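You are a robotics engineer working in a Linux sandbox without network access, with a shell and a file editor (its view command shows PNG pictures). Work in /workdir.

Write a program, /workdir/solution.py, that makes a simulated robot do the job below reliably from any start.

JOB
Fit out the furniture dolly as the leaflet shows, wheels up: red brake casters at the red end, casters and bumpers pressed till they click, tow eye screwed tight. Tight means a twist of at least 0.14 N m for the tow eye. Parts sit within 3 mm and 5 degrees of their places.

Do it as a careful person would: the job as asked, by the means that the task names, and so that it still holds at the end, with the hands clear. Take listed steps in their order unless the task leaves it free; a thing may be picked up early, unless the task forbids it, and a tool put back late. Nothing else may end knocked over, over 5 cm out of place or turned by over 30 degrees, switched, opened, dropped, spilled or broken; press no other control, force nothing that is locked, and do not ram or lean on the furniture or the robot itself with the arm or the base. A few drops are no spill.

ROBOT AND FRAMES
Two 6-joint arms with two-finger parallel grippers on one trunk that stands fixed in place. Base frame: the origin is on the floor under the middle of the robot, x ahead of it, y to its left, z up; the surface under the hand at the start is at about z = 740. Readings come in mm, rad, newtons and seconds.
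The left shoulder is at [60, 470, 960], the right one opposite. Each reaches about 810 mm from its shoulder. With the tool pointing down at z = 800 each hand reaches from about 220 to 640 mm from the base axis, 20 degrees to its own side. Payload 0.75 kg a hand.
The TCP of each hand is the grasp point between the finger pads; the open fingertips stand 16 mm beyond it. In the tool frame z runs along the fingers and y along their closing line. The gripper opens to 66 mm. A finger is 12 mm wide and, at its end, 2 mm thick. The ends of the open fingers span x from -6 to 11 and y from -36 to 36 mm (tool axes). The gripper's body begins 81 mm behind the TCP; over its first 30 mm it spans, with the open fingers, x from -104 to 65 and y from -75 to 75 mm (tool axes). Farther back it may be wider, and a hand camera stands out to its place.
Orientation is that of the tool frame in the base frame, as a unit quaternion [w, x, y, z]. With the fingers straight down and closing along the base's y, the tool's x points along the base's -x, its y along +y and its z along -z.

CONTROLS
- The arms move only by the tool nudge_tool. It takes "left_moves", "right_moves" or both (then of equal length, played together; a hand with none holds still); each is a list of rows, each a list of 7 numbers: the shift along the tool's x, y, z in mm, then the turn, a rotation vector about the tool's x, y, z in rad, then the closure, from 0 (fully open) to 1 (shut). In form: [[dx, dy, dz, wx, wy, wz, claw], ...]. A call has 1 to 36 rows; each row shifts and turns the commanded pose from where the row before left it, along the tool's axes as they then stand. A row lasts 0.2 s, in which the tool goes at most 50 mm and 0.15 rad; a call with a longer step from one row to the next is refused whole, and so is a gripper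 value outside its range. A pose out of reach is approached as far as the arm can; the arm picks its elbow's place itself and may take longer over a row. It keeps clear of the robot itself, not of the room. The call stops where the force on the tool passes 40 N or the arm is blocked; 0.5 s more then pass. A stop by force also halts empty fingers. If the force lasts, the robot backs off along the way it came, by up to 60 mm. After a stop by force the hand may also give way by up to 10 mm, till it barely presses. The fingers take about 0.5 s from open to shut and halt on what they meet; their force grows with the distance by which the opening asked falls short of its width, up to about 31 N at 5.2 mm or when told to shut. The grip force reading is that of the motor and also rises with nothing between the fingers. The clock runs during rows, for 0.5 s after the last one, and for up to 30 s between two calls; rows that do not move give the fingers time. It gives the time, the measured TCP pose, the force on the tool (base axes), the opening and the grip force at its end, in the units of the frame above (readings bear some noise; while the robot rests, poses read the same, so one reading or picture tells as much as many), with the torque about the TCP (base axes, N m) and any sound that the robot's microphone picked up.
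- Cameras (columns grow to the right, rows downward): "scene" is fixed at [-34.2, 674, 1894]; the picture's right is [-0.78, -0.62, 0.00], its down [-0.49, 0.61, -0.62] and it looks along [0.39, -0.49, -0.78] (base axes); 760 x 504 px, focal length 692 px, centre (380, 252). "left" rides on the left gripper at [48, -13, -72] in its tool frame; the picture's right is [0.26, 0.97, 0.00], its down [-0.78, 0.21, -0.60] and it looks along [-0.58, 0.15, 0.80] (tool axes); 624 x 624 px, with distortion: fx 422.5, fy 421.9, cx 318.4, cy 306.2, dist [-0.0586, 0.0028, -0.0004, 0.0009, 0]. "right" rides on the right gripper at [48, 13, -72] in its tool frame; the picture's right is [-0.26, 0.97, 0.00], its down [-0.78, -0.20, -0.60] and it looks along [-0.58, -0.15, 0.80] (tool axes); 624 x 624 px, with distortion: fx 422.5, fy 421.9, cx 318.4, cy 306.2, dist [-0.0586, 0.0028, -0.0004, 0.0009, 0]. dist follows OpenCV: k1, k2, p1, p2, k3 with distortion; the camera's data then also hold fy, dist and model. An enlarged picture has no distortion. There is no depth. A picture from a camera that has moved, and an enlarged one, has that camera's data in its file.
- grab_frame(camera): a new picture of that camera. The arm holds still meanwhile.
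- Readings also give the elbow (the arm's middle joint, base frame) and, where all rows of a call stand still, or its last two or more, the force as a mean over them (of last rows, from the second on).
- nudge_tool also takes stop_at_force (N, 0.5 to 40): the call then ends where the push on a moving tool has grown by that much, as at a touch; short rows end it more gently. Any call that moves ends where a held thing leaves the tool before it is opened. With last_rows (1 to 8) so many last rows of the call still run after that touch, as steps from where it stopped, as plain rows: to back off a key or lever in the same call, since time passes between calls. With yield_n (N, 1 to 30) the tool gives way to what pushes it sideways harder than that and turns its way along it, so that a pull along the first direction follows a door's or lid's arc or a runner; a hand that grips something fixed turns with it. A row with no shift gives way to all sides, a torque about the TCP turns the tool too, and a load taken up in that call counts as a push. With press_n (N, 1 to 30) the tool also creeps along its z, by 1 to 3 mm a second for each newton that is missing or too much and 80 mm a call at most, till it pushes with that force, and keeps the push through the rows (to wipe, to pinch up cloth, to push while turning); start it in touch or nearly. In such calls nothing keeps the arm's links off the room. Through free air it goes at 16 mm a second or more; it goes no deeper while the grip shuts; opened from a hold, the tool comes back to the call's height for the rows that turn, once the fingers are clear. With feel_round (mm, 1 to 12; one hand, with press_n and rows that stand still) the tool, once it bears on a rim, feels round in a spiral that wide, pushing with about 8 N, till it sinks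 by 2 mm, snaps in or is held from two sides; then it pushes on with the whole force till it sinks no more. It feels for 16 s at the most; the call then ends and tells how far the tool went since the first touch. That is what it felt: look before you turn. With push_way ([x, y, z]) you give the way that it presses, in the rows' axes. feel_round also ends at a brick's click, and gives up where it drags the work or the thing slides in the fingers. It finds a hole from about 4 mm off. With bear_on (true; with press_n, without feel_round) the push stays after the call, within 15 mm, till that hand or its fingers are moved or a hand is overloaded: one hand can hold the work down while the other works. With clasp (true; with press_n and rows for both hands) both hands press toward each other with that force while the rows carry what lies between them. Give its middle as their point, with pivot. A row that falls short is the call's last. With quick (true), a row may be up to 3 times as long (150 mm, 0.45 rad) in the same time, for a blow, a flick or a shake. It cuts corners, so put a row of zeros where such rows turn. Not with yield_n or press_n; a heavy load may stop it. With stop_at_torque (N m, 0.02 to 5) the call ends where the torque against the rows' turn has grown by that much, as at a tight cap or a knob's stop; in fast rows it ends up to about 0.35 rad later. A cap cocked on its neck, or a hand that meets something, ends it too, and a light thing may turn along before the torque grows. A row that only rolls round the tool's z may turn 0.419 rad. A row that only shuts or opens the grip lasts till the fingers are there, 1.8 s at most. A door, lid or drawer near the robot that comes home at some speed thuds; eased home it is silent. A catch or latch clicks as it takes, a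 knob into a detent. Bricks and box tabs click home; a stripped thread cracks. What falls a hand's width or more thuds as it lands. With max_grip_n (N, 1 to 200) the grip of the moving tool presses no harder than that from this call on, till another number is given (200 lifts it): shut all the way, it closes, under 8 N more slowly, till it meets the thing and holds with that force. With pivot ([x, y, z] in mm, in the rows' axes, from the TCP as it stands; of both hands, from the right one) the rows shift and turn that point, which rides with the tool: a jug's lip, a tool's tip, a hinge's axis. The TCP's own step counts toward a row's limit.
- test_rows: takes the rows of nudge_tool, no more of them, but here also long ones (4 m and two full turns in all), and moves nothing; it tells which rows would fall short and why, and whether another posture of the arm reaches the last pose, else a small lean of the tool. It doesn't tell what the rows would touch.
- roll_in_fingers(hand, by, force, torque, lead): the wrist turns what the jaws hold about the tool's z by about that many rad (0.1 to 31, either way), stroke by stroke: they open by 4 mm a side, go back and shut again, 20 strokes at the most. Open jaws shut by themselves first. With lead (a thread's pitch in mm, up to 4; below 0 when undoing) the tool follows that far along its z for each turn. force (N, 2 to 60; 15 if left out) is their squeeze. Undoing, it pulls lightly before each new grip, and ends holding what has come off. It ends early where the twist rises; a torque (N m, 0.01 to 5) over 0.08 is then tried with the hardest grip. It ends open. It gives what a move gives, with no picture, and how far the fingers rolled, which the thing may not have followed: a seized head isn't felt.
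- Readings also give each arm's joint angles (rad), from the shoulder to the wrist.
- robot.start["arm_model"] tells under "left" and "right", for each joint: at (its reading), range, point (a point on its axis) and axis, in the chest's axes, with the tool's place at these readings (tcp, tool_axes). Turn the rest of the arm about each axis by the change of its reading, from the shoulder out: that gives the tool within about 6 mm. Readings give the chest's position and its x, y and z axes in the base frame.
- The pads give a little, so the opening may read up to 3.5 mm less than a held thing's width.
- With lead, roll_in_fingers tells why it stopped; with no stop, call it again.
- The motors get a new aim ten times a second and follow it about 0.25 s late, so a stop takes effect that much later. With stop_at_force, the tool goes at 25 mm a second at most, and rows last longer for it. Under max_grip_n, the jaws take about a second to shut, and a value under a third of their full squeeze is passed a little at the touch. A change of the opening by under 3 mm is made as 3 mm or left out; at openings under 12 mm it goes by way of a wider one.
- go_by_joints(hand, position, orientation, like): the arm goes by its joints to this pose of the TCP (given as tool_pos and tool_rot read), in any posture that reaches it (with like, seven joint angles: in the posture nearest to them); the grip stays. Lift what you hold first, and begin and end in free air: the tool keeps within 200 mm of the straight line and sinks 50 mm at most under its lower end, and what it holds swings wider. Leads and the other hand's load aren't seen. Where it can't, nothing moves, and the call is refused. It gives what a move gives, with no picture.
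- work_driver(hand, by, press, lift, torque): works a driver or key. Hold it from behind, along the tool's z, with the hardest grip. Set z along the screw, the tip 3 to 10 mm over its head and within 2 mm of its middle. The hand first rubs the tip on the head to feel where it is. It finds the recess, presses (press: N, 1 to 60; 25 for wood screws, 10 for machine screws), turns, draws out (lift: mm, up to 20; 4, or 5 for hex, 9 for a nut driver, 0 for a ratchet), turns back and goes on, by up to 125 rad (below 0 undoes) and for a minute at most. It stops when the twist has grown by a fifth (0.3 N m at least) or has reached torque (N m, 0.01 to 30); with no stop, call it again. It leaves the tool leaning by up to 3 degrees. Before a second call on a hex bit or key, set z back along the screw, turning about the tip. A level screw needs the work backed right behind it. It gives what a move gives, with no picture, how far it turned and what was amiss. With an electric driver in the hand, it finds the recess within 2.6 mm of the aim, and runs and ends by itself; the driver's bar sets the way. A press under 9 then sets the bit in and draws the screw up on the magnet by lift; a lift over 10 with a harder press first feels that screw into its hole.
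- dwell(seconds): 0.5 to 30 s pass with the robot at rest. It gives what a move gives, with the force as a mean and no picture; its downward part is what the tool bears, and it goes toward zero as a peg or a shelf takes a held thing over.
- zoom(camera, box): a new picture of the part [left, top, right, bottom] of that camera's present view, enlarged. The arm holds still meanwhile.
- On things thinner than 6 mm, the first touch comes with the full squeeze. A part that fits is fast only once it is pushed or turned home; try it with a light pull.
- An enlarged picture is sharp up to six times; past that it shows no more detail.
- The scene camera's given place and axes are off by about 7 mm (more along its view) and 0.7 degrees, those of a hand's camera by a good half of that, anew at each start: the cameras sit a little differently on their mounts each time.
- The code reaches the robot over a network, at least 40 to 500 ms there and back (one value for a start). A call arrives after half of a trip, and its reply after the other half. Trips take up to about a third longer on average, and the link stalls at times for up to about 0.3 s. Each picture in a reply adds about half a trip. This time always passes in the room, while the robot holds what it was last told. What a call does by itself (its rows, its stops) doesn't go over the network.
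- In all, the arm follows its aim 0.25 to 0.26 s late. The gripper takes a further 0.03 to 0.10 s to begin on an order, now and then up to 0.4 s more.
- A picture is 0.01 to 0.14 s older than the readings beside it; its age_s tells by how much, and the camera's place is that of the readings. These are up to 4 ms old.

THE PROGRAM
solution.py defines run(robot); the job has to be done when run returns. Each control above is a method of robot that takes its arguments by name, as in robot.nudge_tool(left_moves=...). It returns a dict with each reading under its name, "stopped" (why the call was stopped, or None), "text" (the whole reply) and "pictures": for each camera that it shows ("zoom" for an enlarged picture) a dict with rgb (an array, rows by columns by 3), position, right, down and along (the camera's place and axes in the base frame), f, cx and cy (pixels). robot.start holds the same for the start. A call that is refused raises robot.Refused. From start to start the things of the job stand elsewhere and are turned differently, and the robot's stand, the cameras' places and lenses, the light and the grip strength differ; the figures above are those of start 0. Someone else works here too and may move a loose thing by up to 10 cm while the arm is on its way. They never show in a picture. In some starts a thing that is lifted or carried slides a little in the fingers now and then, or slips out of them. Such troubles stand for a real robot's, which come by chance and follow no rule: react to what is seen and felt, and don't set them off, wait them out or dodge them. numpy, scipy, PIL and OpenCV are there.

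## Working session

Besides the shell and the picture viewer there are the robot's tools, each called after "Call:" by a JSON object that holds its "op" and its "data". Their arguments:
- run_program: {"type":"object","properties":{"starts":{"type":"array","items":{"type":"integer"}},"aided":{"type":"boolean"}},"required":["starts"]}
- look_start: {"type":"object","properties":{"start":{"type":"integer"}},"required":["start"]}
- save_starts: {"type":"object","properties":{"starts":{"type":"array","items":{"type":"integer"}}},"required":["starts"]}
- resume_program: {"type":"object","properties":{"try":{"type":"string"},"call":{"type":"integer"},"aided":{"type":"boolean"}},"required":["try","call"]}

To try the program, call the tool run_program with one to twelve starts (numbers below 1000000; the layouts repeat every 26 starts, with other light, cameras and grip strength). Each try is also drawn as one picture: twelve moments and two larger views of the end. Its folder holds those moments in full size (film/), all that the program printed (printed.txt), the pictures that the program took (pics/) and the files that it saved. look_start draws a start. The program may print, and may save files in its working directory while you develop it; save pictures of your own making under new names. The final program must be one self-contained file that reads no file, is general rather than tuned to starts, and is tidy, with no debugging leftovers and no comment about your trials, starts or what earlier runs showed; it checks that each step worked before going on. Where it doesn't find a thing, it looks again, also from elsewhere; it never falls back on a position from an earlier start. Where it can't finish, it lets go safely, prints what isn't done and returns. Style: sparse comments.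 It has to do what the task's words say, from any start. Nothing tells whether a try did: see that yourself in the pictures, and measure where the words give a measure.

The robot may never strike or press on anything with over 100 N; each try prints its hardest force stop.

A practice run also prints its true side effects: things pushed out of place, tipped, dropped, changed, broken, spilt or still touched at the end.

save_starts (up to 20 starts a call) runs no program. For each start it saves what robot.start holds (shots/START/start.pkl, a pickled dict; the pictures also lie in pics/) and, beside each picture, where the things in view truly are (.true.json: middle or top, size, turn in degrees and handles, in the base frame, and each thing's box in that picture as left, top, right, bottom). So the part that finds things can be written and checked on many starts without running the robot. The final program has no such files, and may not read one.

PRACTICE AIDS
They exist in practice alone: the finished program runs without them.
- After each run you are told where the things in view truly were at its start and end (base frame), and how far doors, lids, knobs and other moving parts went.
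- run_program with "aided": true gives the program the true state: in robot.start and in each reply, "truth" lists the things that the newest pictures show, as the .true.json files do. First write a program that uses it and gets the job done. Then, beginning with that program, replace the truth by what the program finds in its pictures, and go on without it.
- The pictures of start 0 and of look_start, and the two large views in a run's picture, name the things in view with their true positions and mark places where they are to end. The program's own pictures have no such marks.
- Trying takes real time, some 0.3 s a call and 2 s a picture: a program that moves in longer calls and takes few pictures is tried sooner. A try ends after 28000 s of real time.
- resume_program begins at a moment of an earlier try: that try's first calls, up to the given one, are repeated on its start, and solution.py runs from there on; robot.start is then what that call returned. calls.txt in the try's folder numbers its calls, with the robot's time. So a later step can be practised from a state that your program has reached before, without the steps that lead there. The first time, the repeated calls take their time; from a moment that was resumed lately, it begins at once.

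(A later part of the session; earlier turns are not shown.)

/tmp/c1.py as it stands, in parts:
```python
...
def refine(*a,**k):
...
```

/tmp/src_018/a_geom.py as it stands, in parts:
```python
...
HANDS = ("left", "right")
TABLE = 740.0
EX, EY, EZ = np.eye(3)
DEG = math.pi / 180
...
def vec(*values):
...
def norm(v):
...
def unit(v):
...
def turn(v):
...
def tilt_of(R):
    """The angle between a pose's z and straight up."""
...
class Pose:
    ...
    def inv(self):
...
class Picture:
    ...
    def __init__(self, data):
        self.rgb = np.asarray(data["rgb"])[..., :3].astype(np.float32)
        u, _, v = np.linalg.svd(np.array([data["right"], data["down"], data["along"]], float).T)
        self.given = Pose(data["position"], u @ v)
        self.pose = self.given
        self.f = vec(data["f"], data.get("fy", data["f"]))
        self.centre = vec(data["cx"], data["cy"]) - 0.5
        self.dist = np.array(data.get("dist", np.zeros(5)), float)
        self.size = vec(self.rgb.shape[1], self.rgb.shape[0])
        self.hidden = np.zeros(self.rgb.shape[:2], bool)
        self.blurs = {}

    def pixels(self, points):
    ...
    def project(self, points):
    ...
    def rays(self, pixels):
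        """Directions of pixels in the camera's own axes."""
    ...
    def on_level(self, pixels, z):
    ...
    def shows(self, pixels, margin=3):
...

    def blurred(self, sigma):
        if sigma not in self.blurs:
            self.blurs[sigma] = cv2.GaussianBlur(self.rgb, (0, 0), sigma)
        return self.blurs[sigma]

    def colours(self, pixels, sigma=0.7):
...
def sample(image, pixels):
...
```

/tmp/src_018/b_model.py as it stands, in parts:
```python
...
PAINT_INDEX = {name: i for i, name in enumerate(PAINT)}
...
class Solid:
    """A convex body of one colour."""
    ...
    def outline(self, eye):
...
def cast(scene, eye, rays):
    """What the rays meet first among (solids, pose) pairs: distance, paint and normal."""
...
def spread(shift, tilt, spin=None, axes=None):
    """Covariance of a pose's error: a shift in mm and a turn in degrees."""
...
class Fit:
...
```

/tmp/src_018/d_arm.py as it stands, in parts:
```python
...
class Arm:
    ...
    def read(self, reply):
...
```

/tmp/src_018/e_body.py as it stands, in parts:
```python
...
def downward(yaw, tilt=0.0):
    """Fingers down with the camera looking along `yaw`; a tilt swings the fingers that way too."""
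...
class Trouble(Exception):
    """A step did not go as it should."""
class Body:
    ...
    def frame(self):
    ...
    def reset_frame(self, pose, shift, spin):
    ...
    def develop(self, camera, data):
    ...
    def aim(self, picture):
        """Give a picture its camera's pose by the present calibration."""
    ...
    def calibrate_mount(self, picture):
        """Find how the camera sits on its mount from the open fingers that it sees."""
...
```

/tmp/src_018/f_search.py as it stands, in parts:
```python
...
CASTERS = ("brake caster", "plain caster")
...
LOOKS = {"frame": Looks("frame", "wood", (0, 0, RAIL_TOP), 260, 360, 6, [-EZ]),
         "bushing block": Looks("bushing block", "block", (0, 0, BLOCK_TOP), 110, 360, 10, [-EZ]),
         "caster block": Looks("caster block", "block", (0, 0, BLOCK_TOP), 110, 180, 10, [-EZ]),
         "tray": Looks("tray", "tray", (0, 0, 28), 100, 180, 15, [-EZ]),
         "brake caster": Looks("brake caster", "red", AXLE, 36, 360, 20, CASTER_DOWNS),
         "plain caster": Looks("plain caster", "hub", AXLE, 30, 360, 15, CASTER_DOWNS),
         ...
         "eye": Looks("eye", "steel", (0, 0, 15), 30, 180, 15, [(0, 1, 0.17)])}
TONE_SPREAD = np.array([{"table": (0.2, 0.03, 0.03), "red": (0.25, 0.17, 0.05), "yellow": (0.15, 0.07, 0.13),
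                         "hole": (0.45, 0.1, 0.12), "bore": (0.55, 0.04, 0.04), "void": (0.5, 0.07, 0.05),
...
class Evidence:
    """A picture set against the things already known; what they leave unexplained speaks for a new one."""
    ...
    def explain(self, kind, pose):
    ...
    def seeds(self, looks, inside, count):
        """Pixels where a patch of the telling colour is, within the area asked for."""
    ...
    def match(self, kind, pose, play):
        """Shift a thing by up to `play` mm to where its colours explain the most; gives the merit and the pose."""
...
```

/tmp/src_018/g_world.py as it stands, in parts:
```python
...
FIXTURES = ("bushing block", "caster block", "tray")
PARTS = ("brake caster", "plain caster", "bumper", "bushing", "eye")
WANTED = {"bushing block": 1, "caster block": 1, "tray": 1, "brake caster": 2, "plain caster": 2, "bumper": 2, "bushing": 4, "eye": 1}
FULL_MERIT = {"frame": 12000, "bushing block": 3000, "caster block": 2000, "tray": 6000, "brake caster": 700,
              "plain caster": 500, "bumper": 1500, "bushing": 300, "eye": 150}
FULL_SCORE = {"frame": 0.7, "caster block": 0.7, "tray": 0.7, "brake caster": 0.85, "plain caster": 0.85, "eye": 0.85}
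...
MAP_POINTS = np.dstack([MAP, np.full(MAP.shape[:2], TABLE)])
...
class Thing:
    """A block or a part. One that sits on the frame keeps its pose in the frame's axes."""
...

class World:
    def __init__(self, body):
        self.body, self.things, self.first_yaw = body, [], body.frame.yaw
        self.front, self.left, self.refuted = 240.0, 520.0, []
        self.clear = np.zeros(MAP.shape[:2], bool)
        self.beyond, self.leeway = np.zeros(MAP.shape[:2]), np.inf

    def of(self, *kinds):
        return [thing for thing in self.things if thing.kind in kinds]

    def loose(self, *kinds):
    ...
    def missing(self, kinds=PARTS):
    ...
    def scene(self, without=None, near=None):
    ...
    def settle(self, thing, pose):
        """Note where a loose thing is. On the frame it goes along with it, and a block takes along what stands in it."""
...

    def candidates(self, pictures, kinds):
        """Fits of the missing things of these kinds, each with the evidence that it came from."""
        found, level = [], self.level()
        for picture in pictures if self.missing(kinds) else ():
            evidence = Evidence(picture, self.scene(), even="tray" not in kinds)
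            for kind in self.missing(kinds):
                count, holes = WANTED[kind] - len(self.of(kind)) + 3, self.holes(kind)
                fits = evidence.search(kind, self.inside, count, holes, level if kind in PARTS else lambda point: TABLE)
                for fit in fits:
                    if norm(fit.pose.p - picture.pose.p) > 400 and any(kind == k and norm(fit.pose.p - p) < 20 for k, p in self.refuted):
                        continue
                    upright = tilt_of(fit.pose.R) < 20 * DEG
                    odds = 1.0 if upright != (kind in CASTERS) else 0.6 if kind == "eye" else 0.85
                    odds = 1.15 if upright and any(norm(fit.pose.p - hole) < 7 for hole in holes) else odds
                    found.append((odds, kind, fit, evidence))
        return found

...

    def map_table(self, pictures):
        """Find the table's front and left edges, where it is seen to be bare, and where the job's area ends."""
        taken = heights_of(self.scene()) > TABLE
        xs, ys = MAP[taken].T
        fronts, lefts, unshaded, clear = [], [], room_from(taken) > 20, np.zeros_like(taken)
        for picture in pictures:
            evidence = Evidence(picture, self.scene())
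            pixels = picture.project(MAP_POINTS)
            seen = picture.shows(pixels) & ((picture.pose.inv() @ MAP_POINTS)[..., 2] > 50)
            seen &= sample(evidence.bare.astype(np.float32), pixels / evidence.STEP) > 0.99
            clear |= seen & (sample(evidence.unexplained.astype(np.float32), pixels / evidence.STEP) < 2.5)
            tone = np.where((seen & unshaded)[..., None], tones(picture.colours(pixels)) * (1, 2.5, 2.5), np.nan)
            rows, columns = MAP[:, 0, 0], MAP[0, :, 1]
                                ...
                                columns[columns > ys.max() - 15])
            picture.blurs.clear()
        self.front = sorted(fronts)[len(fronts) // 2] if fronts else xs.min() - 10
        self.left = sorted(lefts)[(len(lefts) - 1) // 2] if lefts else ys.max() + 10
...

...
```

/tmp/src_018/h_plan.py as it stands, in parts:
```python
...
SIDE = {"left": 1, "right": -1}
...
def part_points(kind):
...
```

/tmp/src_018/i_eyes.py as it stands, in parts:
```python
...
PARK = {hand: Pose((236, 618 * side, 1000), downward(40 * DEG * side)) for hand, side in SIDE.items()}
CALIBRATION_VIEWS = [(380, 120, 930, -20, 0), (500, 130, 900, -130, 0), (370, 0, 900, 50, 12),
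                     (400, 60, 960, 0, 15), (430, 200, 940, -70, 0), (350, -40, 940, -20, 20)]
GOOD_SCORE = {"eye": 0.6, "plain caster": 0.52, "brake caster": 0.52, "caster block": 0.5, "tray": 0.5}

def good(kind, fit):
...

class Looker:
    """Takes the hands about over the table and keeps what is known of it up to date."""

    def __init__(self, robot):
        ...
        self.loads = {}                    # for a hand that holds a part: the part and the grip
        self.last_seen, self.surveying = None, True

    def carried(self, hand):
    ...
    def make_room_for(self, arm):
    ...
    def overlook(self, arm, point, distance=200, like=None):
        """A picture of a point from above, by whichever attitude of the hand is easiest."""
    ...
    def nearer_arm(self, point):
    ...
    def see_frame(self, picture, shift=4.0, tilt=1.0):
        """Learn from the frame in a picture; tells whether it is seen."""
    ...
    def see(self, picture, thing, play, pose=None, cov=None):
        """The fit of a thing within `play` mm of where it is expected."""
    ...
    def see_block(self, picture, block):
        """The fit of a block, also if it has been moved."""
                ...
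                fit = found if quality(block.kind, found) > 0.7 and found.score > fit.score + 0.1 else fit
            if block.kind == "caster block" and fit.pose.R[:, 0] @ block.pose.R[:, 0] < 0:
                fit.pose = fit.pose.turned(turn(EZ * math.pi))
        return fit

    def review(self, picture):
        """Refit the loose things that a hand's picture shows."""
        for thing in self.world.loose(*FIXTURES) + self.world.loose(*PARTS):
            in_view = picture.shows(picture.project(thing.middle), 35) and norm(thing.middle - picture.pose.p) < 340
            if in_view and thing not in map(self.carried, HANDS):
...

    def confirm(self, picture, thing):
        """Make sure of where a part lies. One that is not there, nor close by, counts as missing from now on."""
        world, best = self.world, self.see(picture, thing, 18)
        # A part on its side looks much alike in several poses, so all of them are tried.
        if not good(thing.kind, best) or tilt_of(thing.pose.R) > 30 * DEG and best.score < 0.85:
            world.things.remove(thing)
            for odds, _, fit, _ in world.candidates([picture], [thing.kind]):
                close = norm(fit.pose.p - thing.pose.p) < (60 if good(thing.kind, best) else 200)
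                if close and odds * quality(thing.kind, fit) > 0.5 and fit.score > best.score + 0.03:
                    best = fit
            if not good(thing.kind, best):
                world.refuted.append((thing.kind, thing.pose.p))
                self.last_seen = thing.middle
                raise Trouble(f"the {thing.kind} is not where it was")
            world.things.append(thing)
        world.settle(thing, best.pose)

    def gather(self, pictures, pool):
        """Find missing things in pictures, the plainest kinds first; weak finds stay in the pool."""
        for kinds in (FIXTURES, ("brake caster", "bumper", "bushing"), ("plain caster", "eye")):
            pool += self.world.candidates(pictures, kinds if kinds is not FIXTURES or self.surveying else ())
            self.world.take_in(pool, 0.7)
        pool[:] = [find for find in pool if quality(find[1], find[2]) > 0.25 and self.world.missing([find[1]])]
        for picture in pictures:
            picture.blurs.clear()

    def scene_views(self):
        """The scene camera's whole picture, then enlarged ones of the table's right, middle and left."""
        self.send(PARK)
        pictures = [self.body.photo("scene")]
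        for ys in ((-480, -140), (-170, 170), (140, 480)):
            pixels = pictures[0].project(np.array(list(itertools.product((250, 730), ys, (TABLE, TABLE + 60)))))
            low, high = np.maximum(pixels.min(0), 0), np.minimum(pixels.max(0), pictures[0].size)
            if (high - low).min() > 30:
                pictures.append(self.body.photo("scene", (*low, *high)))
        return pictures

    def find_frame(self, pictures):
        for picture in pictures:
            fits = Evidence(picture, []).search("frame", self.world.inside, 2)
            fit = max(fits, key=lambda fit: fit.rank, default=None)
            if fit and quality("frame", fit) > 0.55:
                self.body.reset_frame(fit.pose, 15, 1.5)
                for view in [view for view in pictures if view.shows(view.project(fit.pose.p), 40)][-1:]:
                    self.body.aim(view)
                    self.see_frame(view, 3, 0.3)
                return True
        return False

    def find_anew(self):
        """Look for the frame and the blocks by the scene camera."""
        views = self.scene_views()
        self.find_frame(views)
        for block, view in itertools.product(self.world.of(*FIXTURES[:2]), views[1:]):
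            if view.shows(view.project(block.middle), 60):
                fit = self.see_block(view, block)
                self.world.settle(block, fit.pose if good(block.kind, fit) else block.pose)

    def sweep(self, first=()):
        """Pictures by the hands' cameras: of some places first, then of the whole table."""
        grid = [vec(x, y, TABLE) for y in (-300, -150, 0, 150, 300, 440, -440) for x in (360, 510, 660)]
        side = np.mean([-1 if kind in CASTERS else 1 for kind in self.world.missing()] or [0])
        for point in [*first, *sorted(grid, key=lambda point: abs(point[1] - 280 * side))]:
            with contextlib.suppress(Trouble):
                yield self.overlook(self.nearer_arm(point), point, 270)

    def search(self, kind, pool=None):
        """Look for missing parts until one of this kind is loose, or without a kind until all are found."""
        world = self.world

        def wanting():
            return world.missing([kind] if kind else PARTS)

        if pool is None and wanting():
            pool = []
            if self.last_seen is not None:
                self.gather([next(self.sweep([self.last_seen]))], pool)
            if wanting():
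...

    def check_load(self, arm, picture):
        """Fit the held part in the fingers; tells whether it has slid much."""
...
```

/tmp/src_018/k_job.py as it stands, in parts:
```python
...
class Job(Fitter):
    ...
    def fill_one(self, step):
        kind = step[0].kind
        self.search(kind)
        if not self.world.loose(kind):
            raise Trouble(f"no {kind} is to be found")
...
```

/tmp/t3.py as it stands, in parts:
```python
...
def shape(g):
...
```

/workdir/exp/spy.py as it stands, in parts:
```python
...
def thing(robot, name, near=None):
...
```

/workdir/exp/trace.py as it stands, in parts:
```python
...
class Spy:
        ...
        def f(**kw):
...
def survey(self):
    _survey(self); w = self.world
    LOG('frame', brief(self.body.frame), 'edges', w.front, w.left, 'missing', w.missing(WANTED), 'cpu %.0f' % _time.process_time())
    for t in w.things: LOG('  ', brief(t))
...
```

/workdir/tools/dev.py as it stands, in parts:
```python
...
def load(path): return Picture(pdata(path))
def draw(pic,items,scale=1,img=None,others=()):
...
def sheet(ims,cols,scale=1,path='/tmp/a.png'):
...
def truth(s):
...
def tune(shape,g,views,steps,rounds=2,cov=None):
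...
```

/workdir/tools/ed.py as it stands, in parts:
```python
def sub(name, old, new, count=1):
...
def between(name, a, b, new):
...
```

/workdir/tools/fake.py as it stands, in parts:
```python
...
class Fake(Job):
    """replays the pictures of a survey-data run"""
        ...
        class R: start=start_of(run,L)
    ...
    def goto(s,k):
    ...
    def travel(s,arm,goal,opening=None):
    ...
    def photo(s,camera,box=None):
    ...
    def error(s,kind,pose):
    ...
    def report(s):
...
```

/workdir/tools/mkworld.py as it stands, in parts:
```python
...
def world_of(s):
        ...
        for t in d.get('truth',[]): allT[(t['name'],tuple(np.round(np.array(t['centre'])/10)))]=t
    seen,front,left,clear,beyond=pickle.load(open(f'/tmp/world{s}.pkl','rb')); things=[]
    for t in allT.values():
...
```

```bash
cd /workdir; cat > /tmp/e1.py <<'E'
exec(open('/workdir/tools/ed.py').read())
sub('a_geom.py','''        self.hidden = np.zeros(self.rgb.shape[:2], bool)
        self.blurs = {}
''','''        self.hidden = np.zeros(self.rgb.shape[:2], bool)
''')
sub('a_geom.py','''    def blurred(self, sigma):
        if sigma not in self.blurs:
            self.blurs[sigma] = cv2.GaussianBlur(self.rgb, (0, 0), sigma)
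        return self.blurs[sigma]
''','''    @functools.lru_cache(12)
    def blurred(self, sigma):
        return cv2.GaussianBlur(self.rgb, (0, 0), sigma)
''')
sub('a_geom.py','''    @functools.lru_cache(12)
''','''    def has_in_view(self, points, margin=3):
        return self.shows(self.project(points), margin) & ((self.pose.inv() @ points)[..., 2] > 50)

    @functools.lru_cache(12)
''')
sub('f_search.py','''TONE_SPREAD = ''','''# Other poses in which a thing has the same outline.
TWINS = {"bushing block": [Pose(R=turn(EZ * math.pi))], "bumper": [Pose(EZ * 25.8, turn(EY * math.pi))]}
TONE_SPREAD = ''')
sub('g_world.py','''class World:
''','''class Find:
    """What one picture suggests, and its fits in the pictures that have been asked about it."""

    def __init__(self, kind, fit, evidence, odds):
        self.kind, self.fit, self.evidence, self.odds = kind, fit, evidence, odds
        self.middle, self.checks = Thing(kind, fit.pose).middle, {}

    @property
    def quality(self):
        return self.odds * quality(self.kind, self.fit)


class World:
''')
between('g_world.py','    def candidates(self','    def map_table(','''    def finds(self, picture, kinds):
        """What a picture suggests of the missing things of these kinds."""
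        if not self.missing(kinds):
            return []
        found, level, evidence = [], self.level(), Evidence(picture, self.scene(), even="tray" not in kinds)
        for kind in self.missing(kinds):
            count, holes = WANTED[kind] - len(self.of(kind)) + 3, self.holes(kind)
            for fit in evidence.search(kind, self.inside, count, holes, level if kind in PARTS else lambda point: TABLE):
                if norm(fit.pose.p - picture.pose.p) > 400 and any(kind == k and norm(fit.pose.p - p) < 20 for k, p in self.refuted):
                    continue
                upright = tilt_of(fit.pose.R) < 20 * DEG
                odds = 1.0 if upright != (kind in CASTERS) else 0.6 if kind == "eye" else 0.85
                found.append(Find(kind, fit, evidence, 1.15 if upright and any(norm(fit.pose.p - hole) < 7 for hole in holes) else odds))
        return found

    def has_room_for(self, find):
        rivals, room = (FIXTURES, 70) if find.kind in FIXTURES else (PARTS, 20)
        return self.missing([find.kind]) and all(norm(find.middle - other.middle) > room for other in self.of(*rivals))

''')
sub('g_world.py','''            seen = picture.shows(pixels) & ((picture.pose.inv() @ MAP_POINTS)[..., 2] > 50)
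            seen &= sample(evidence.bare.astype(np.float32), pixels / evidence.STEP) > 0.99
''','''            seen = picture.has_in_view(MAP_POINTS) & (sample(evidence.bare.astype(np.float32), pixels / evidence.STEP) > 0.99)
''')
sub('g_world.py','''            picture.blurs.clear()
''','')
between('i_eyes.py','CALIBRATION_VIEWS','GOOD_SCORE','''# Places of the left hand, with its yaw and tilt, from which the table is first looked over; the right one's mirror them.
SURVEY = [(420, 320, 1040, 0, -30), (540, 320, 1000, -90, -30), (460, 320, 1040, -120, -30), (500, 130, 900, -130, 0),
          (500, 80, 1000, -30, 15), (380, 120, 930, -20, 0), (400, 60, 960, 0, 15), (370, 0, 900, 50, 12), (340, 200, 1040, 90, -30)]
''')
sub('i_eyes.py','''        self.last_seen, self.surveying = None, True
''','''        self.last_seen = None              # where a part has just gone missing
        self.calibrated = dict.fromkeys(("scene", *HANDS), 0)
''')
sub('i_eyes.py','''            if block.kind == "caster block" and fit.pose.R[:, 0] @ block.pose.R[:, 0] < 0:
''','''            if fit.pose.R[:, 0] @ block.pose.R[:, 0] < 0:
''')
between('i_eyes.py','    def confirm(self','    def scene_views(','''    def confirm(self, picture, thing):
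        """Make sure of where a part lies. One that is not there, nor close by, counts as missing from now on."""
        world = self.world
        best = max(self.see_either_way(picture, thing.kind, thing.pose, 18, thing), key=weight_of)
        # A part on its side looks much alike in several poses, so all of them are tried.
        if not good(thing.kind, best) or tilt_of(thing.pose.R) > 30 * DEG and best.score < 0.85:
            world.things.remove(thing)
            for find in world.finds(picture, [thing.kind]):
                close = norm(find.fit.pose.p - thing.pose.p) < (60 if good(thing.kind, best) else 200)
                if close and find.quality > 0.5 and find.fit.score > best.score + 0.03:
                    best = find.fit
            if not good(thing.kind, best):
                world.refuted.append((thing.kind, thing.pose.p))
                self.last_seen = thing.middle
                raise Trouble(f"the {thing.kind} is not where it was")
            world.things.append(thing)
        world.settle(thing, best.pose)

    def see_either_way(self, picture, kind, pose, play, thing=None):
        poses = [pose] + [pose @ twin for twin in TWINS.get(kind, ())]
        return [self.see(picture, thing or Thing(kind, pose), play, pose) for pose in poses]

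    def belief(self, find, views):
        """How sure a find is once the sharpest pictures of its place are asked, and the pose that they bear out best."""
        views = sorted((view for view in views if view is find.evidence.picture or view.has_in_view(find.middle, 15)),
                       key=lambda view: norm(find.middle - view.pose.p) / view.f[0])[:6]
        for view in views:
            if view not in find.checks:
                find.checks[view] = self.see_either_way(view, find.kind, find.fit.pose, 9)
        fits = max(zip(*map(find.checks.get, views)), key=lambda fits: sum(map(weight_of, fits)))
        agreeing = [fit for fit in fits if norm(Thing(find.kind, fit.pose).middle - find.middle) < 9 + 5 * (find.kind in FIXTURES)]
        scores = [min(fit.score / FULL_SCORE.get(find.kind, 1), 1) * (1 if fit in agreeing else 0.6) for fit in fits]
        support = np.mean((sorted(scores, reverse=True) + [0.6] * 3)[:4])
        return 0.35 * min(find.quality, 1) + 0.65 * support, max(agreeing, key=weight_of, default=find.fit).pose

    def take_in(self, pool, views, bar):
        """Accept finds, the surest first; what one explains no longer counts for another."""
        world = self.world
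        while True:
            pool[:] = [find for find in pool if find.quality > 0.3 and world.has_room_for(find)]
            belief, pose, find = max(((*self.belief(find, views), find) for find in pool), key=lambda it: it[0], default=(0, 0, 0))
            if belief < bar:
                return
            pool.remove(find)
            world.things.append(Thing(find.kind, pose))
            world.settle(world.things[-1], pose)
            for evidence in {other.evidence for other in pool}:
                evidence.explain(find.kind, pose)
            for other in pool:
                if norm(other.middle - find.middle) < 150:
                    other.fit.merit, other.checks = min(other.fit.merit, other.evidence.match(other.kind, other.fit.pose, 1.5)[0]), {}

    def gather(self, pictures, views, pool, stages=(PLAIN, FAINT)):
        """Find missing things in new pictures, which then join the views; doubtful finds stay in the pool."""
        views += pictures
        for kinds, picture in itertools.product(stages, pictures):
            pool += self.world.finds(picture, kinds)
            self.take_in(pool, views, 0.74)

''')
between('i_eyes.py','    def find_frame(self','    def check_load(','''    def find_frame(self, pictures):
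        """Find the frame in the pictures and calibrate the arms and cameras by it; tells whether it is found."""
        body, best = self.body, Fit(Pose())
        for picture in pictures:
            if best.merit < 2 * FULL_MERIT["frame"] or not good("frame", best):
                best = max([best, *Evidence(picture, []).search("frame", self.world.inside, 2)], key=lambda fit: fit.rank)
        if quality("frame", best) < 0.55:
            return False
        body.reset_frame(best.pose, 25, 2)
        shown = {picture: picture.has_in_view(best.pose @ part_points("frame")).mean() for picture in pictures}
        for picture in sorted(pictures, key=lambda picture: (picture.camera == "scene", -shown[picture])):
            if shown[picture] > 0.15:
                body.aim(picture)
                doubt = (10, 0.8) if picture.camera == "scene" else (10, 4) if self.calibrated[picture.camera] < 2 else (6, 2.5)
                self.calibrated[picture.camera] += self.see_frame(picture, *doubt)
        for picture in pictures:
            body.aim(picture)
        return True

    def find_anew(self):
        """Look for the frame and the blocks by the scene camera."""
        views = self.scene_views()
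        self.find_frame(views)
        for block, view in itertools.product(self.world.of(*FIXTURES[:2]), views[1:]):
            if view.has_in_view(block.middle, 60):
                fit = self.see_block(view, block)
                self.world.settle(block, fit.pose if good(block.kind, fit) else block.pose)

    def look_over(self, points):
        for point in points:
            with contextlib.suppress(Trouble):
                yield self.overlook(self.nearer_arm(point), point, 270)

    def search(self, kinds, views, pool):
        """Look for the missing parts of these kinds: where one was last, by the scene camera, at doubtful finds, everywhere."""
        world = self.world

        def rounds():
            yield from ([picture] for picture in self.look_over([self.last_seen] * (self.last_seen is not None)))
            if not any(view.camera == "scene" for view in views):
                yield self.scene_views()[1:]
            hints = []
            for find in sorted(pool, key=lambda find: -self.belief(find, views)[0]):
                hints += [find.middle] * all(norm(find.middle - hint) > 60 for hint in hints)
            side = np.mean([-1 if kind in CASTERS else 1 for kind in world.missing(kinds)])
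            grid = [vec(x, y, TABLE) for y in (-300, -150, 0, 150, 300, 440, -440) for x in (360, 510, 660)]
            for picture in self.look_over(hints[:4] + sorted(grid, key=lambda point: abs(point[1] - 280 * side))):
                yield [picture]

        for pictures in rounds() if world.missing(kinds) else ():
            for picture in pictures:
                self.review(picture)
            self.gather(pictures, views, pool)
            if not world.missing(kinds):
                break
        else:
            self.take_in(pool, views, 0.62)
        self.last_seen = None

    def survey(self):
        """Look the table over with all cameras, calibrate them and the arms by the frame, and find all the things."""
        body, world = self.body, self.world
        unsure = [hand for hand in HANDS if body.calibrate_mount(body.develop(hand, body.first_pictures[hand])).score < 0.4]
        pictures, views, pool = self.scene_views(), [], []
        for (hand, side), (x, y, z, yaw, tilt) in itertools.product(SIDE.items(), SURVEY):
            self.make_room_for(self.arms[hand])
            self.travel(self.arms[hand], Pose((x, y * side, z), downward(yaw * side * DEG, tilt * DEG)))
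            if hand in unsure and body.calibrate_mount(body.photo(hand)).score > 0.4:
                unsure.remove(hand)
            pictures.append(body.photo(hand))
        if not self.find_frame(pictures):
            raise Trouble("the frame is nowhere to be seen")
        world.first_yaw = body.frame.yaw
        self.gather([picture for picture in pictures[1:] if self.calibrated[picture.camera]], views, pool, (FIXTURES, PLAIN, FAINT))
        world.map_table(views)
        if world.missing():
            self.search(PARTS, views, pool)
            world.map_table(views)
        world.leeway = 70

''')
sub('i_eyes.py','''class Looker:
''','''def weight_of(fit):
    return fit.count * fit.score ** 2


class Looker:
''')
sub('i_eyes.py','''            in_view = picture.shows(picture.project(thing.middle), 35) and norm''','''            in_view = picture.has_in_view(thing.middle, 35) and norm''')
sub('g_world.py','''PARTS = ("brake caster", "plain caster", "bumper", "bushing", "eye")
''','''PLAIN, FAINT = ("brake caster", "bumper", "bushing"), ("plain caster", "eye")   # the faint ones are as grey as the table
PARTS = PLAIN + FAINT
''')
sub('k_job.py','''        self.search(kind)
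''','''        if self.last_seen is not None or not self.world.loose(kind):
            self.search([kind], [], [])
''')
E
python3 /tmp/e1.py; grep -n "blurs\|candidates\|surveying\|\.sweep(" src/*.py
cat > tools/t2.py <<'E'
exec(open('/workdir/tools/fake.py').read())
_b=Looker.take_in; ACC=[]
def take_in(self,pool,views,bar):
    n=len(self.world.things); _b(self,pool,views,bar)
Fake.search=lambda self,kinds,views,pool: print('   SEARCH',self.world.missing(),sorted([(round(float(self.belief(f,views)[0]),2),f.kind,np.round(self.error(f.kind,f.fit.pose)).tolist()) for f in pool],reverse=True)[:3])
_bel=Looker.belief; B={}
def belief(self,find,views):
    r=_bel(self,find,views); B[find]=(r[0],self.error(find.kind,r[1])); return r
Fake.belief=belief
for s in map(int,sys.argv[1:]):
    j=Fake(f'019_start{s}'); t0=time.process_time(); B.clear(); j.survey()
    tr=[(round(float(b),2),f.kind) for f,(b,e) in B.items() if any(norm(t.middle-f.middle)<10 and t.kind==f.kind for t in j.world.things) and e[0]<9 and f.kind!='tray' and abs(e[1])<12 and abs(e[2])<12]
    fa=[(round(float(b),2),f.kind,np.round(e).astype(int).tolist()) for f,(b,e) in B.items() if not(e[0]<9 and abs(e[1])<12 and abs(e[2])<12) and f.kind!='tray']
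    print(s,'cpu %.0f'%(time.process_time()-t0),j.report(),'\n    lowest true',sorted(tr)[:2],'highest false',sorted(fa)[-2:],flush=True)
    w=j.world; pickle.dump(([(t.kind,t.pose.p,t.pose.R) for t in w.things],w.front,w.left,w.clear,w.beyond,j.body.state.copy()),open(f'/tmp/world{s}.pkl','wb'))
E
(python3 tools/t2.py 26 34 53 54 55 56 > /tmp/o1 2>&1 &  python3 tools/t2.py 57 58 59 61 62 63 > /tmp/o2 2>&1; wait); cat /tmp/o1 /tmp/o2 | cut -c1-220
```

```text
   SEARCH ['bumper', 'plain caster'] [(0.56, 'plain caster', [203.0, 36.0, 93.0]), (0.51, 'plain caster', [105.0, -74.0, -0.0]), (0.46, 'plain caster', [266.0, 177.0, -0.0])]
26 cpu 199 frame 4.4 missing ['plain caster', 'bumper'] edges 220 386 extra 0 ['tray d999 yaw18 tilt2'] 
    lowest true [(0.65, 'brake caster'), (0.8, 'brake caster')] highest false [(0.55, 'bushing', [507, 0, 78]), (0.56, 'plain caster', [197, 34, 93])]
34 cpu 72 frame 2.6 missing [] edges 238 442 extra 0 ['tray d12 yaw-90 tilt2', 'bushing d7 yaw0 tilt1', 'bushing d7 yaw0 tilt1', 'eye d7 yaw1 tilt1'] 
    lowest true [(0.74, 'bushing'), (0.81, 'caster block')] highest false [(0.61, 'eye', [534, 12, 1]), (0.65, 'eye', [463, 41, 1])]
53 cpu 139 frame 2.1 missing [] edges 248 392 extra 0 ['tray d8 yaw-90 tilt1'] 
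    lowest true [(0.75, 'plain caster'), (0.78, 'caster block')] highest false [(0.53, 'brake caster', [76, 2, 1]), (0.88, 'caster block', [568, 17, 0])]
54 cpu 51 frame 1.5 missing [] edges 238 388 extra 0 ['tray d5 yaw-90 tilt0'] 
    lowest true [(0.76, 'bushing'), (0.86, 'brake caster')] highest false [(0.53, 'eye', [597, 42, 0]), (0.6, 'eye', [530, 50, 1])]
55 cpu 47 frame 2.6 missing [] edges 292 490 extra 0 ['tray d11 yaw-90 tilt0'] 
    lowest true [(0.8, 'plain caster'), (0.88, 'caster block')] highest false [(0.5, 'brake caster', [79, 0, 1]), (0.62, 'eye', [531, 49, 1])]
56 cpu 55 frame 1.7 missing [] edges 248 388 extra 0 ['tray d14 yaw-90 tilt2'] 
    lowest true [(0.73, 'bushing'), (0.73, 'bushing')] highest false [(0.48, 'eye', [523, 32, 1]), (0.54, 'bushing block', [34, 90, 1])]
57 cpu 58 frame 3.9 missing [] edges 296 290 extra 0 ['tray d22 yaw-0 tilt0'] 
    lowest true [(0.78, 'plain caster'), (0.85, 'brake caster')] highest false [(0.47, 'eye', [13, -16, 99]), (0.77, 'caster block', [510, 6, 2])]
58 cpu 62 frame 5.2 missing [] edges 290 494 extra 0 ['tray d16 yaw-90 tilt0', 'eye d8 yaw1 tilt0'] 
    lowest true [(0.71, 'caster block'), (0.74, 'caster block')] highest false [(0.36, 'bushing', [16, 0, 79]), (0.39, 'eye', [549, 19, 1])]
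59 cpu 43 frame 2.3 missing [] edges 244 436 extra 0 ['tray d12 yaw-90 tilt0'] 
    lowest true [(0.85, 'plain caster'), (0.85, 'plain caster')] highest false [(0.35, 'bushing', [485, 0, 79]), (0.51, 'eye', [475, -57, 1])]
61 cpu 49 frame 5.6 missing [] edges 290 442 extra 0 ['tray d999 yaw11 tilt1', 'bushing block d7 yaw0 tilt0', 'bushing d8 yaw0 tilt0', 'bushing d9 yaw0 tilt0', 'eye d8 yaw-0 tilt0'] 
    lowest true [(0.78, 'bushing'), (0.78, 'bushing')] highest false [(0.87, 'bushing', [9, 0, 0]), (0.88, 'bushing', [9, 0, 0])]
62 cpu 138 frame 4.2 missing [] edges 248 344 extra 0 ['tray d13 yaw90 tilt0', 'brake caster d7 yaw2 tilt1', 'plain caster d8 yaw1 tilt1'] 
    lowest true [(0.84, 'plain caster'), (0.91, 'brake caster')] highest false [(0.49, 'plain caster', [509, -164, 1]), (0.69, 'plain caster', [9, -133, -1])]
63 cpu 133 frame 2.0 missing [] edges 244 488 extra 0 ['tray d11 yaw90 tilt2', 'plain caster d6 yaw-133 tilt-1'] 
    lowest true [(0.78, 'bushing'), (0.78, 'bushing')] highest false [(0.6, 'eye', [519, 73, 2]), (0.82, 'plain caster', [6, -133, -1])]
```

```bash
cd /workdir; cat > /tmp/c4.py <<'E'
exec(open('/workdir/tools/fake.py').read())
s=int(sys.argv[1]); j=Fake(f'019_start{s}'); things,front,left,clear,beyond,state=pickle.load(open(f'/tmp/world{s}.pkl','rb')); j.body.state[:]=state
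j.world.things=[Thing(k,Pose(p,R)) for k,p,R in things]
for t in j.world.things: print(t.kind,np.round(t.pose.p),round(t.pose.yaw/DEG),round(tilt_of(t.pose.R)/DEG))
ims=[]
for k in map(int,sys.argv[2:]):
    j.goto(k); p=j.photo(j.shots[k][1]); img=draw(p,j.world.scene()); img[p.hidden]=img[p.hidden]//2+np.array([0,0,90],np.uint8); ims.append(cv2.resize(img,None,fx=480/img.shape[1],fy=480/img.shape[1]))
sheet(ims,3)
E
python3 /tmp/c4.py 26 1 13 14 15 17 18
```

```text
caster block [ 501. -222.  737.] 109 1
bushing block [525. 277. 741.] -88 0
tray [327. 290. 739.] 17 2
brake caster [ 550. -243.  771.] 18 1
bushing [391. 168. 768.] 2 1
bushing [695. 359. 768.] 0 0
bushing [399. 339. 767.] 0 2
bushing [541. 179. 768.] 1 0
bumper [ 347. -184.  739.] 22 1
brake caster [ 528. -179.  771.] 19 1
plain caster [ 450. -203.  773.] 16 2
eye [579. 278. 775.] 93 2
```

View /tmp/a.png

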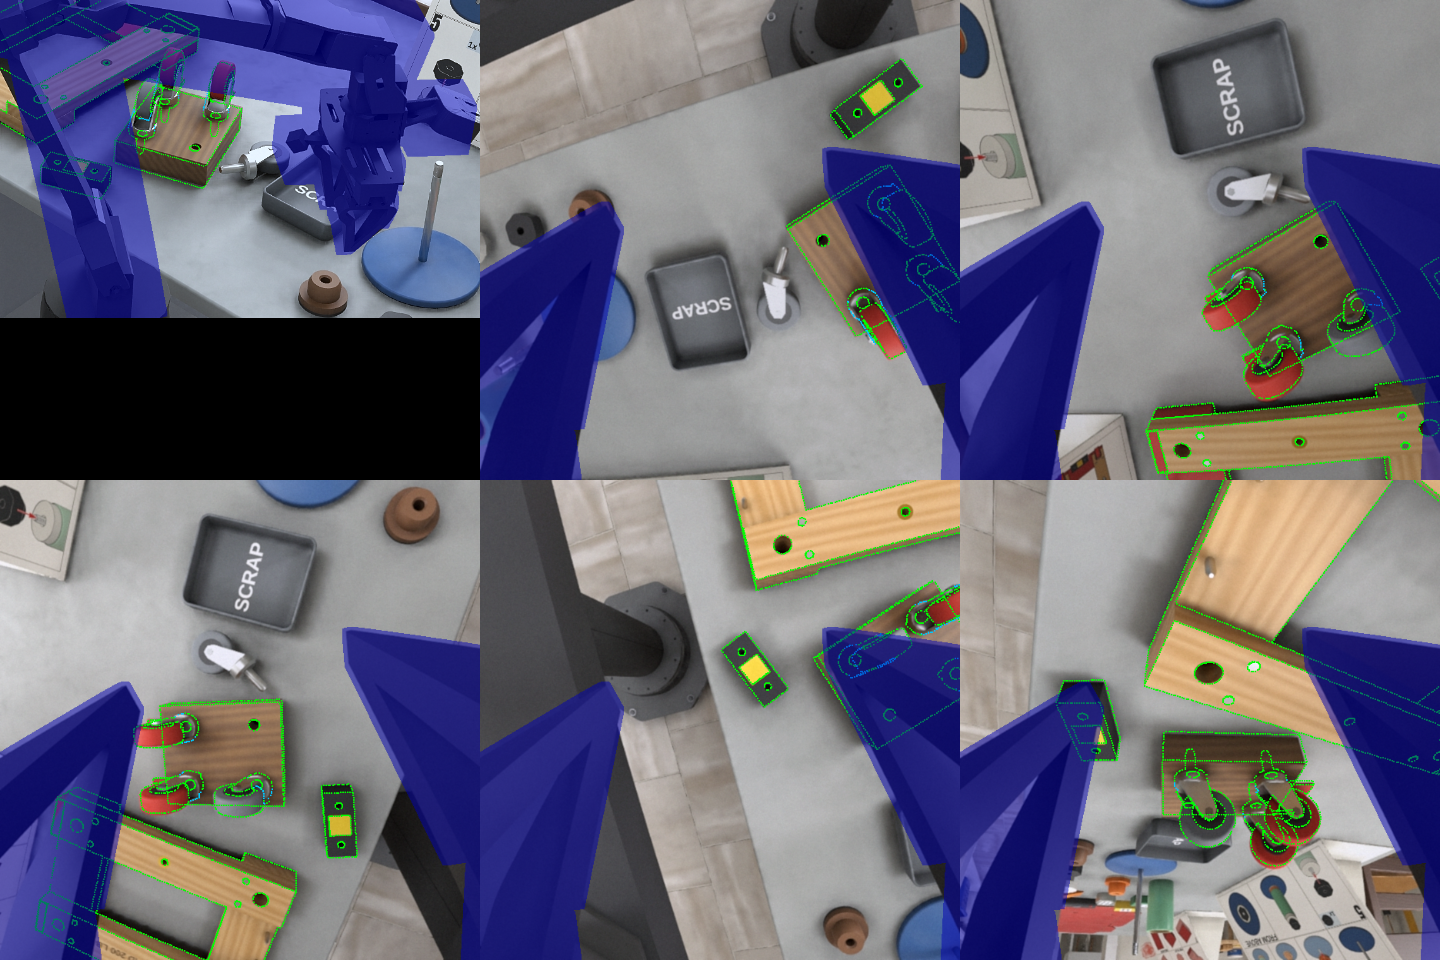

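```bash
cd /workdir; cat > /tmp/c5.py <<'E'
exec(open('/workdir/tools/fake.py').read())
def prep(s):
    j=Fake(f'019_start{s}'); things,front,left,clear,beyond,state=pickle.load(open(f'/tmp/world{s}.pkl','rb')); j.body.state[:]=state
    j.world.things=[Thing(k,Pose(p,R)) for k,p,R in things]; pics=[]
    for k,x in enumerate(j.shots): j.goto(k); pics.append(j.photo(x[1]))
    return j,pics
E
cat > /tmp/c6.py <<'E'
exec(open('/tmp/c5.py').read())
print([t for t in truth(3) if 'tray' in t['name']][:1])
views=[]
for s in (54,55,63):
    j,pics=prep(s); th=j.world.of('tray')[0]
    for p in pics[13:]:
        if p.has_in_view(th.pose@part_points('tray')).mean()>.8: views.append([p,th.pose,j.world.scene(th)])
print(len(views))
def shape(g):
    pts=[]
    for (a,b,z) in ((g['a']-g['t'],g['b']-g['t'],0),(g['a'],g['b'],g['h'])):
        r=g['r']
        for sx,sy,a0 in((1,1,0),(-1,1,90),(-1,-1,180),(1,-1,270)):
            pts+=[(sx*(a-r)+r*math.cos((a0+k)*DEG),sy*(b-r)+r*math.sin((a0+k)*DEG),z) for k in (0,45,90)]
    return [Solid(pts,'tray')]
g=tune(shape,dict(a=62,b=47,h=28,t=2,r=8),views,dict(a=1,b=1,t=1,r=1.5,h=1.5),3,spread((5,5,.5),.3,3))
sheet([draw(p,[(shape(g),P)],others=o) for p,P,o in views[:6]],3,.75)
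print([round(refine(p,shape(g),P,spread((5,5,2),.5,3),o).score,2) for p,P,o in views])
E
python3 /tmp/c6.py
```

```text
[]
11
{'a': 64.12, 'b': 48.5, 'h': 28.58, 't': -0.15, 'r': 7.47}
{'a': 63.63, 'b': 48.51, 'h': 28.32, 't': -0.29, 'r': 6.71}
{'a': 63.36, 'b': 48.53, 'h': 28.11, 't': -0.38, 'r': 6.29}
[np.float64(0.82), np.float64(0.76), np.float64(0.75), np.float64(0.62), np.float64(0.77), np.float64(0.94), np.float64(0.98), np.float64(0.76), np.float64(1.0), np.float64(1.0), np.float64(0.7)]
```

```bash
cd /workdir; cat > /tmp/c7.py <<'E'
exec(open('/tmp/c5.py').read())
j,pics=prep(26); w=j.world; allt=list(w.things); w.things=w.of(*FIXTURES[:2])
for k in (1,2,3,13,14,15):
    for f in w.finds(pics[k],['tray']):
        if f.quality>.3:
            b,pose=j.belief(f,pics[1:]); print(k,np.round(pose.p),'q%.2f b%.2f'%(f.quality,b),[(v.number,round(float(c[0].score),2),int(c[0].count)) for v,c in f.checks.items()])
            if b>.85: tray=Thing('tray',pose)
w.things=[t for t in allt if t.kind!='tray']+[tray]
things,*rest=pickle.load(open('/tmp/world26.pkl','rb')); pickle.dump(([(t.kind,t.pose.p,t.pose.R) for t in w.things],*rest),open('/tmp/world26.pkl','wb'))
E
python3 /tmp/c7.py
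cat > /tmp/c8.py <<'E'
exec(open('/tmp/c5.py').read())
for s in map(int,sys.argv[1:]):
    j,pics=prep(s); w=j.world
    for t in [t for t in j.T if t['kind']=='plain caster' and (t.get('tilt') or 0)>60]:
        w.things=[th for th in w.things if not(th.kind=='plain caster' and norm(th.pose@MID['plain caster']-t['centre'])<25)]; out=[]; t0=time.time()
        for p in pics[1:]:
            if p.has_in_view(np.array(t['centre']),25):
                F=w.finds(p,['plain caster']); c=[f for f in F if j.error('plain caster',f.fit.pose)[0]<25]
                ev=Evidence(p,w.scene()); sd=ev.seeds(LOOKS['plain caster'],w.inside,4); ds=min([norm(p.on_level(x,TABLE+14)-t['centre']) for x in sd]+[999])
                f=max(c,key=lambda f:f.quality,default=None)
                out.append('%d:s%.0f'%(p.number,ds)+(' q%.2f(%.2f) %s'%(f.quality,f.fit.score,np.round(j.error('plain caster',f.fit.pose)).astype(int).tolist()) if f else ''))
        print(s,'t%.0f'%(time.time()-t0),' | '.join(out),flush=True)
E
(python3 /tmp/c8.py 26 57 > /tmp/o1 2>&1 &  python3 /tmp/c8.py 62 63 > /tmp/o2 2>&1; wait); cat /tmp/o1 /tmp/o2
```

```text
1 [ 517. -443.  739.] q0.42 b0.60 [(1, 0.73, 60), (14, 0.48, 67), (15, 0.27, 52), (13, 0.31, 46), (18, 0.45, 35)]
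13 [ 242. -214.  740.] q0.45 b0.37 [(1, 0.02, 0), (17, 0.27, 38), (13, 0.58, 62), (11, 0.06, 5)]
13 [ 527. -425.  736.] q0.75 b0.83 [(14, 0.62, 108), (15, 0.66, 109), (13, 0.59, 86), (18, 0.56, 53)]
14 [ 530. -427.  734.] q0.74 b0.78 [(14, 0.53, 93), (15, 0.47, 88), (13, 0.67, 98), (18, 0.57, 54)]
14 [ 529. -428.  730.] q0.76 b0.84 [(14, 0.68, 118), (15, 0.54, 99), (13, 0.7, 102), (18, 0.55, 52)]
15 [ 529. -427.  731.] q0.92 b0.92 [(14, 0.71, 123), (15, 0.65, 109), (13, 0.71, 105), (18, 0.54, 51)]
26 t39 1:s29 | 2:s29 | 13:s109 | 14:s103 | 15:s100 | 18:s76 | 21:s25
57 t25 1:s17 q0.75(0.64) [5, -2, 0] | 13:s153 | 14:s30 | 15:s101 | 18:s14
62 t31 1:s52 q0.04(0.51) [23, -9, 0] | 11:s109 | 13:s55 q0.71(0.60) [9, -132, -1] | 14:s303 | 15:s329 | 18:s54 q0.86(0.73) [7, -2, 0]
63 t39 1:s41 | 2:s18 | 11:s37 q0.22(0.71) [1, 2, 0] | 13:s24 | 15:s121 | 17:s64 | 19:s17
```

```bash
cd /workdir; cat > /tmp/c9.py <<'E'
exec(open('/tmp/c5.py').read())
ims=[]; us=[]
for s in (26,57,62,63):
    j,pics=prep(s); w=j.world
    t=[t for t in j.T if t['kind']=='plain caster' and (t.get('tilt') or 0)>60][0]
    w.things=[th for th in w.things if not(th.kind=='plain caster' and norm(th.pose@MID['plain caster']-t['centre'])<25)]; n=0
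    for p in pics[13:]+pics[1:4]:
        c=np.array(t['centre'])
        if p.has_in_view(c,50) and n<3:
            n+=1; r=int(p.f[0]*75/norm(c-p.pose.p)); x,y=p.project(c); M=np.array([[110/r,0,110-x*110/r],[0,110/r,110-y*110/r]])
            ev=Evidence(p,w.scene()); u=cv2.resize(ev.unexplained.astype(np.float32)*ev.usable,tuple(p.size.astype(int)))
            a=cv2.warpAffine(np.clip(p.rgb,0,255).astype(np.uint8),M,(220,220)); b=cv2.warpAffine(np.clip(u*46,0,255).astype(np.uint8),M,(220,220))
            ims+=[a,np.dstack([b]*3)]
    ims+=[ims[0]*0]*(6-2*n)
sheet(ims,6)
E
python3 /tmp/c9.py
```

```text
(no output)
```

View /tmp/a.png

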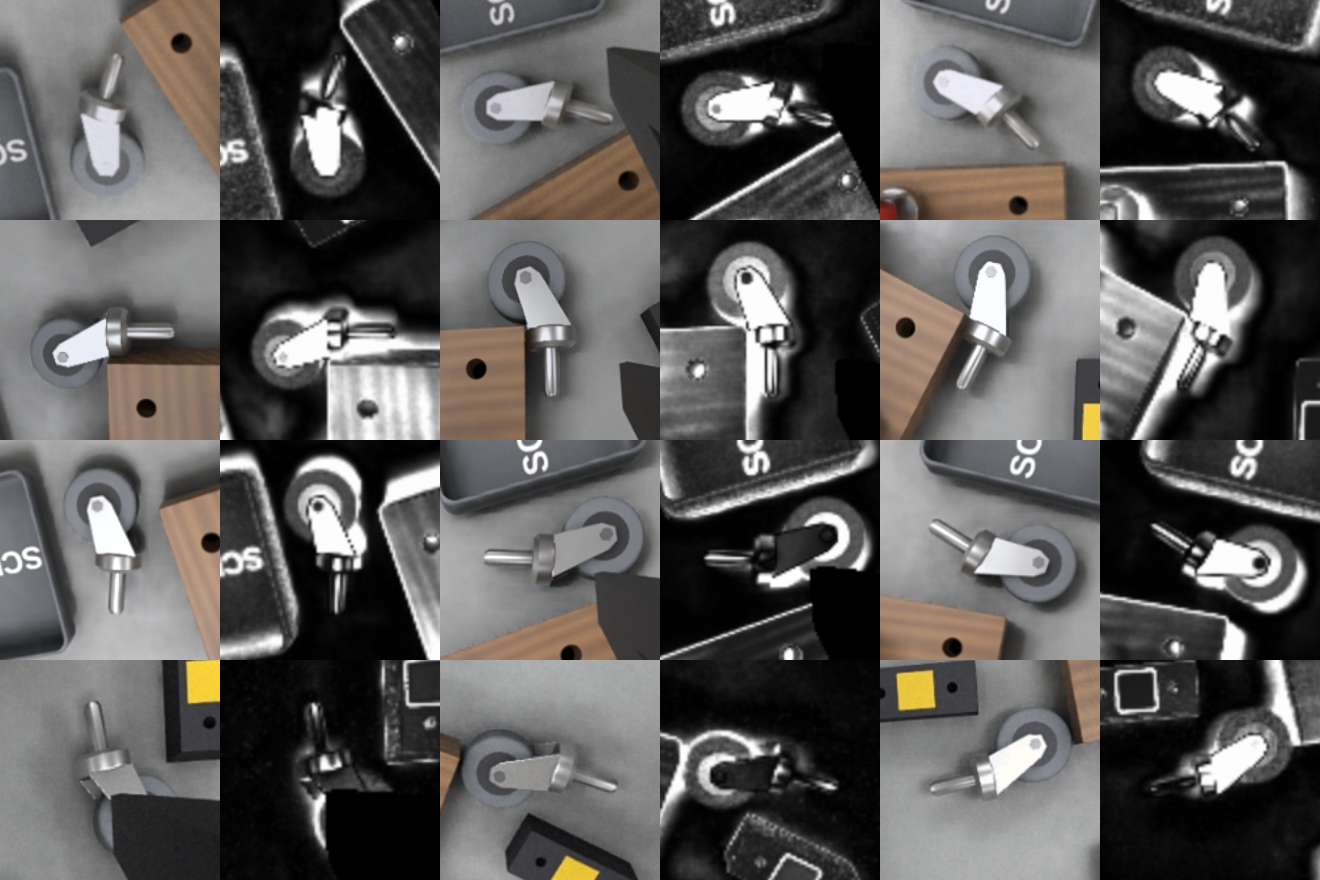

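```bash
cd /workdir; cat > /tmp/c10.py <<'E'
exec(open('/tmp/c5.py').read())
import collections
S=collections.defaultdict(list)
for s in (54,57,62,59):
    j,pics=prep(s); w=j.world
    for p in pics[13:]:
        ev=Evidence(p,w.scene()); rays=unit(p.rays(ev.pixels))@p.pose.R.T
        d,paint,n=(a.reshape(rays.shape[:2]+a.shape[1:]) for a in cast(w.scene(),p.pose.p,rays.reshape(-1,3)))
        rgb=p.colours(ev.pixels)/ev.light
        for name in ('hub','grey','tray'):
            for up in (0,1):
                m=ndimage.binary_erosion((paint==PAINT_INDEX[name])&((n[...,2]>.8) if up else (abs(n[...,2])<.3)))&ev.usable
                if m.sum()>8: S[name,up].append(np.median(rgb[m],0))
for k,v in S.items(): print(k,len(v),np.median(v,0),np.percentile(np.mean(v,1),[10,90]))
E
python3 /tmp/c10.py
```

```text
('hub', 1) 23 [78.18 74.34 78.59] [63.19 85.12]
('grey', 1) 24 [117.38 120.24 126.27] [100.15 129.54]
('tray', 0) 19 [59.37 60.63 63.01] [42.78 74.49]
('tray', 1) 23 [92.97 94.55 99.52] [ 76.9  107.13]
('grey', 0) 26 [67.05 66.91 67.83] [49.74 74.6 ]
('hub', 0) 21 [33.58 30.68 30.47] [25.81 37.01]
```

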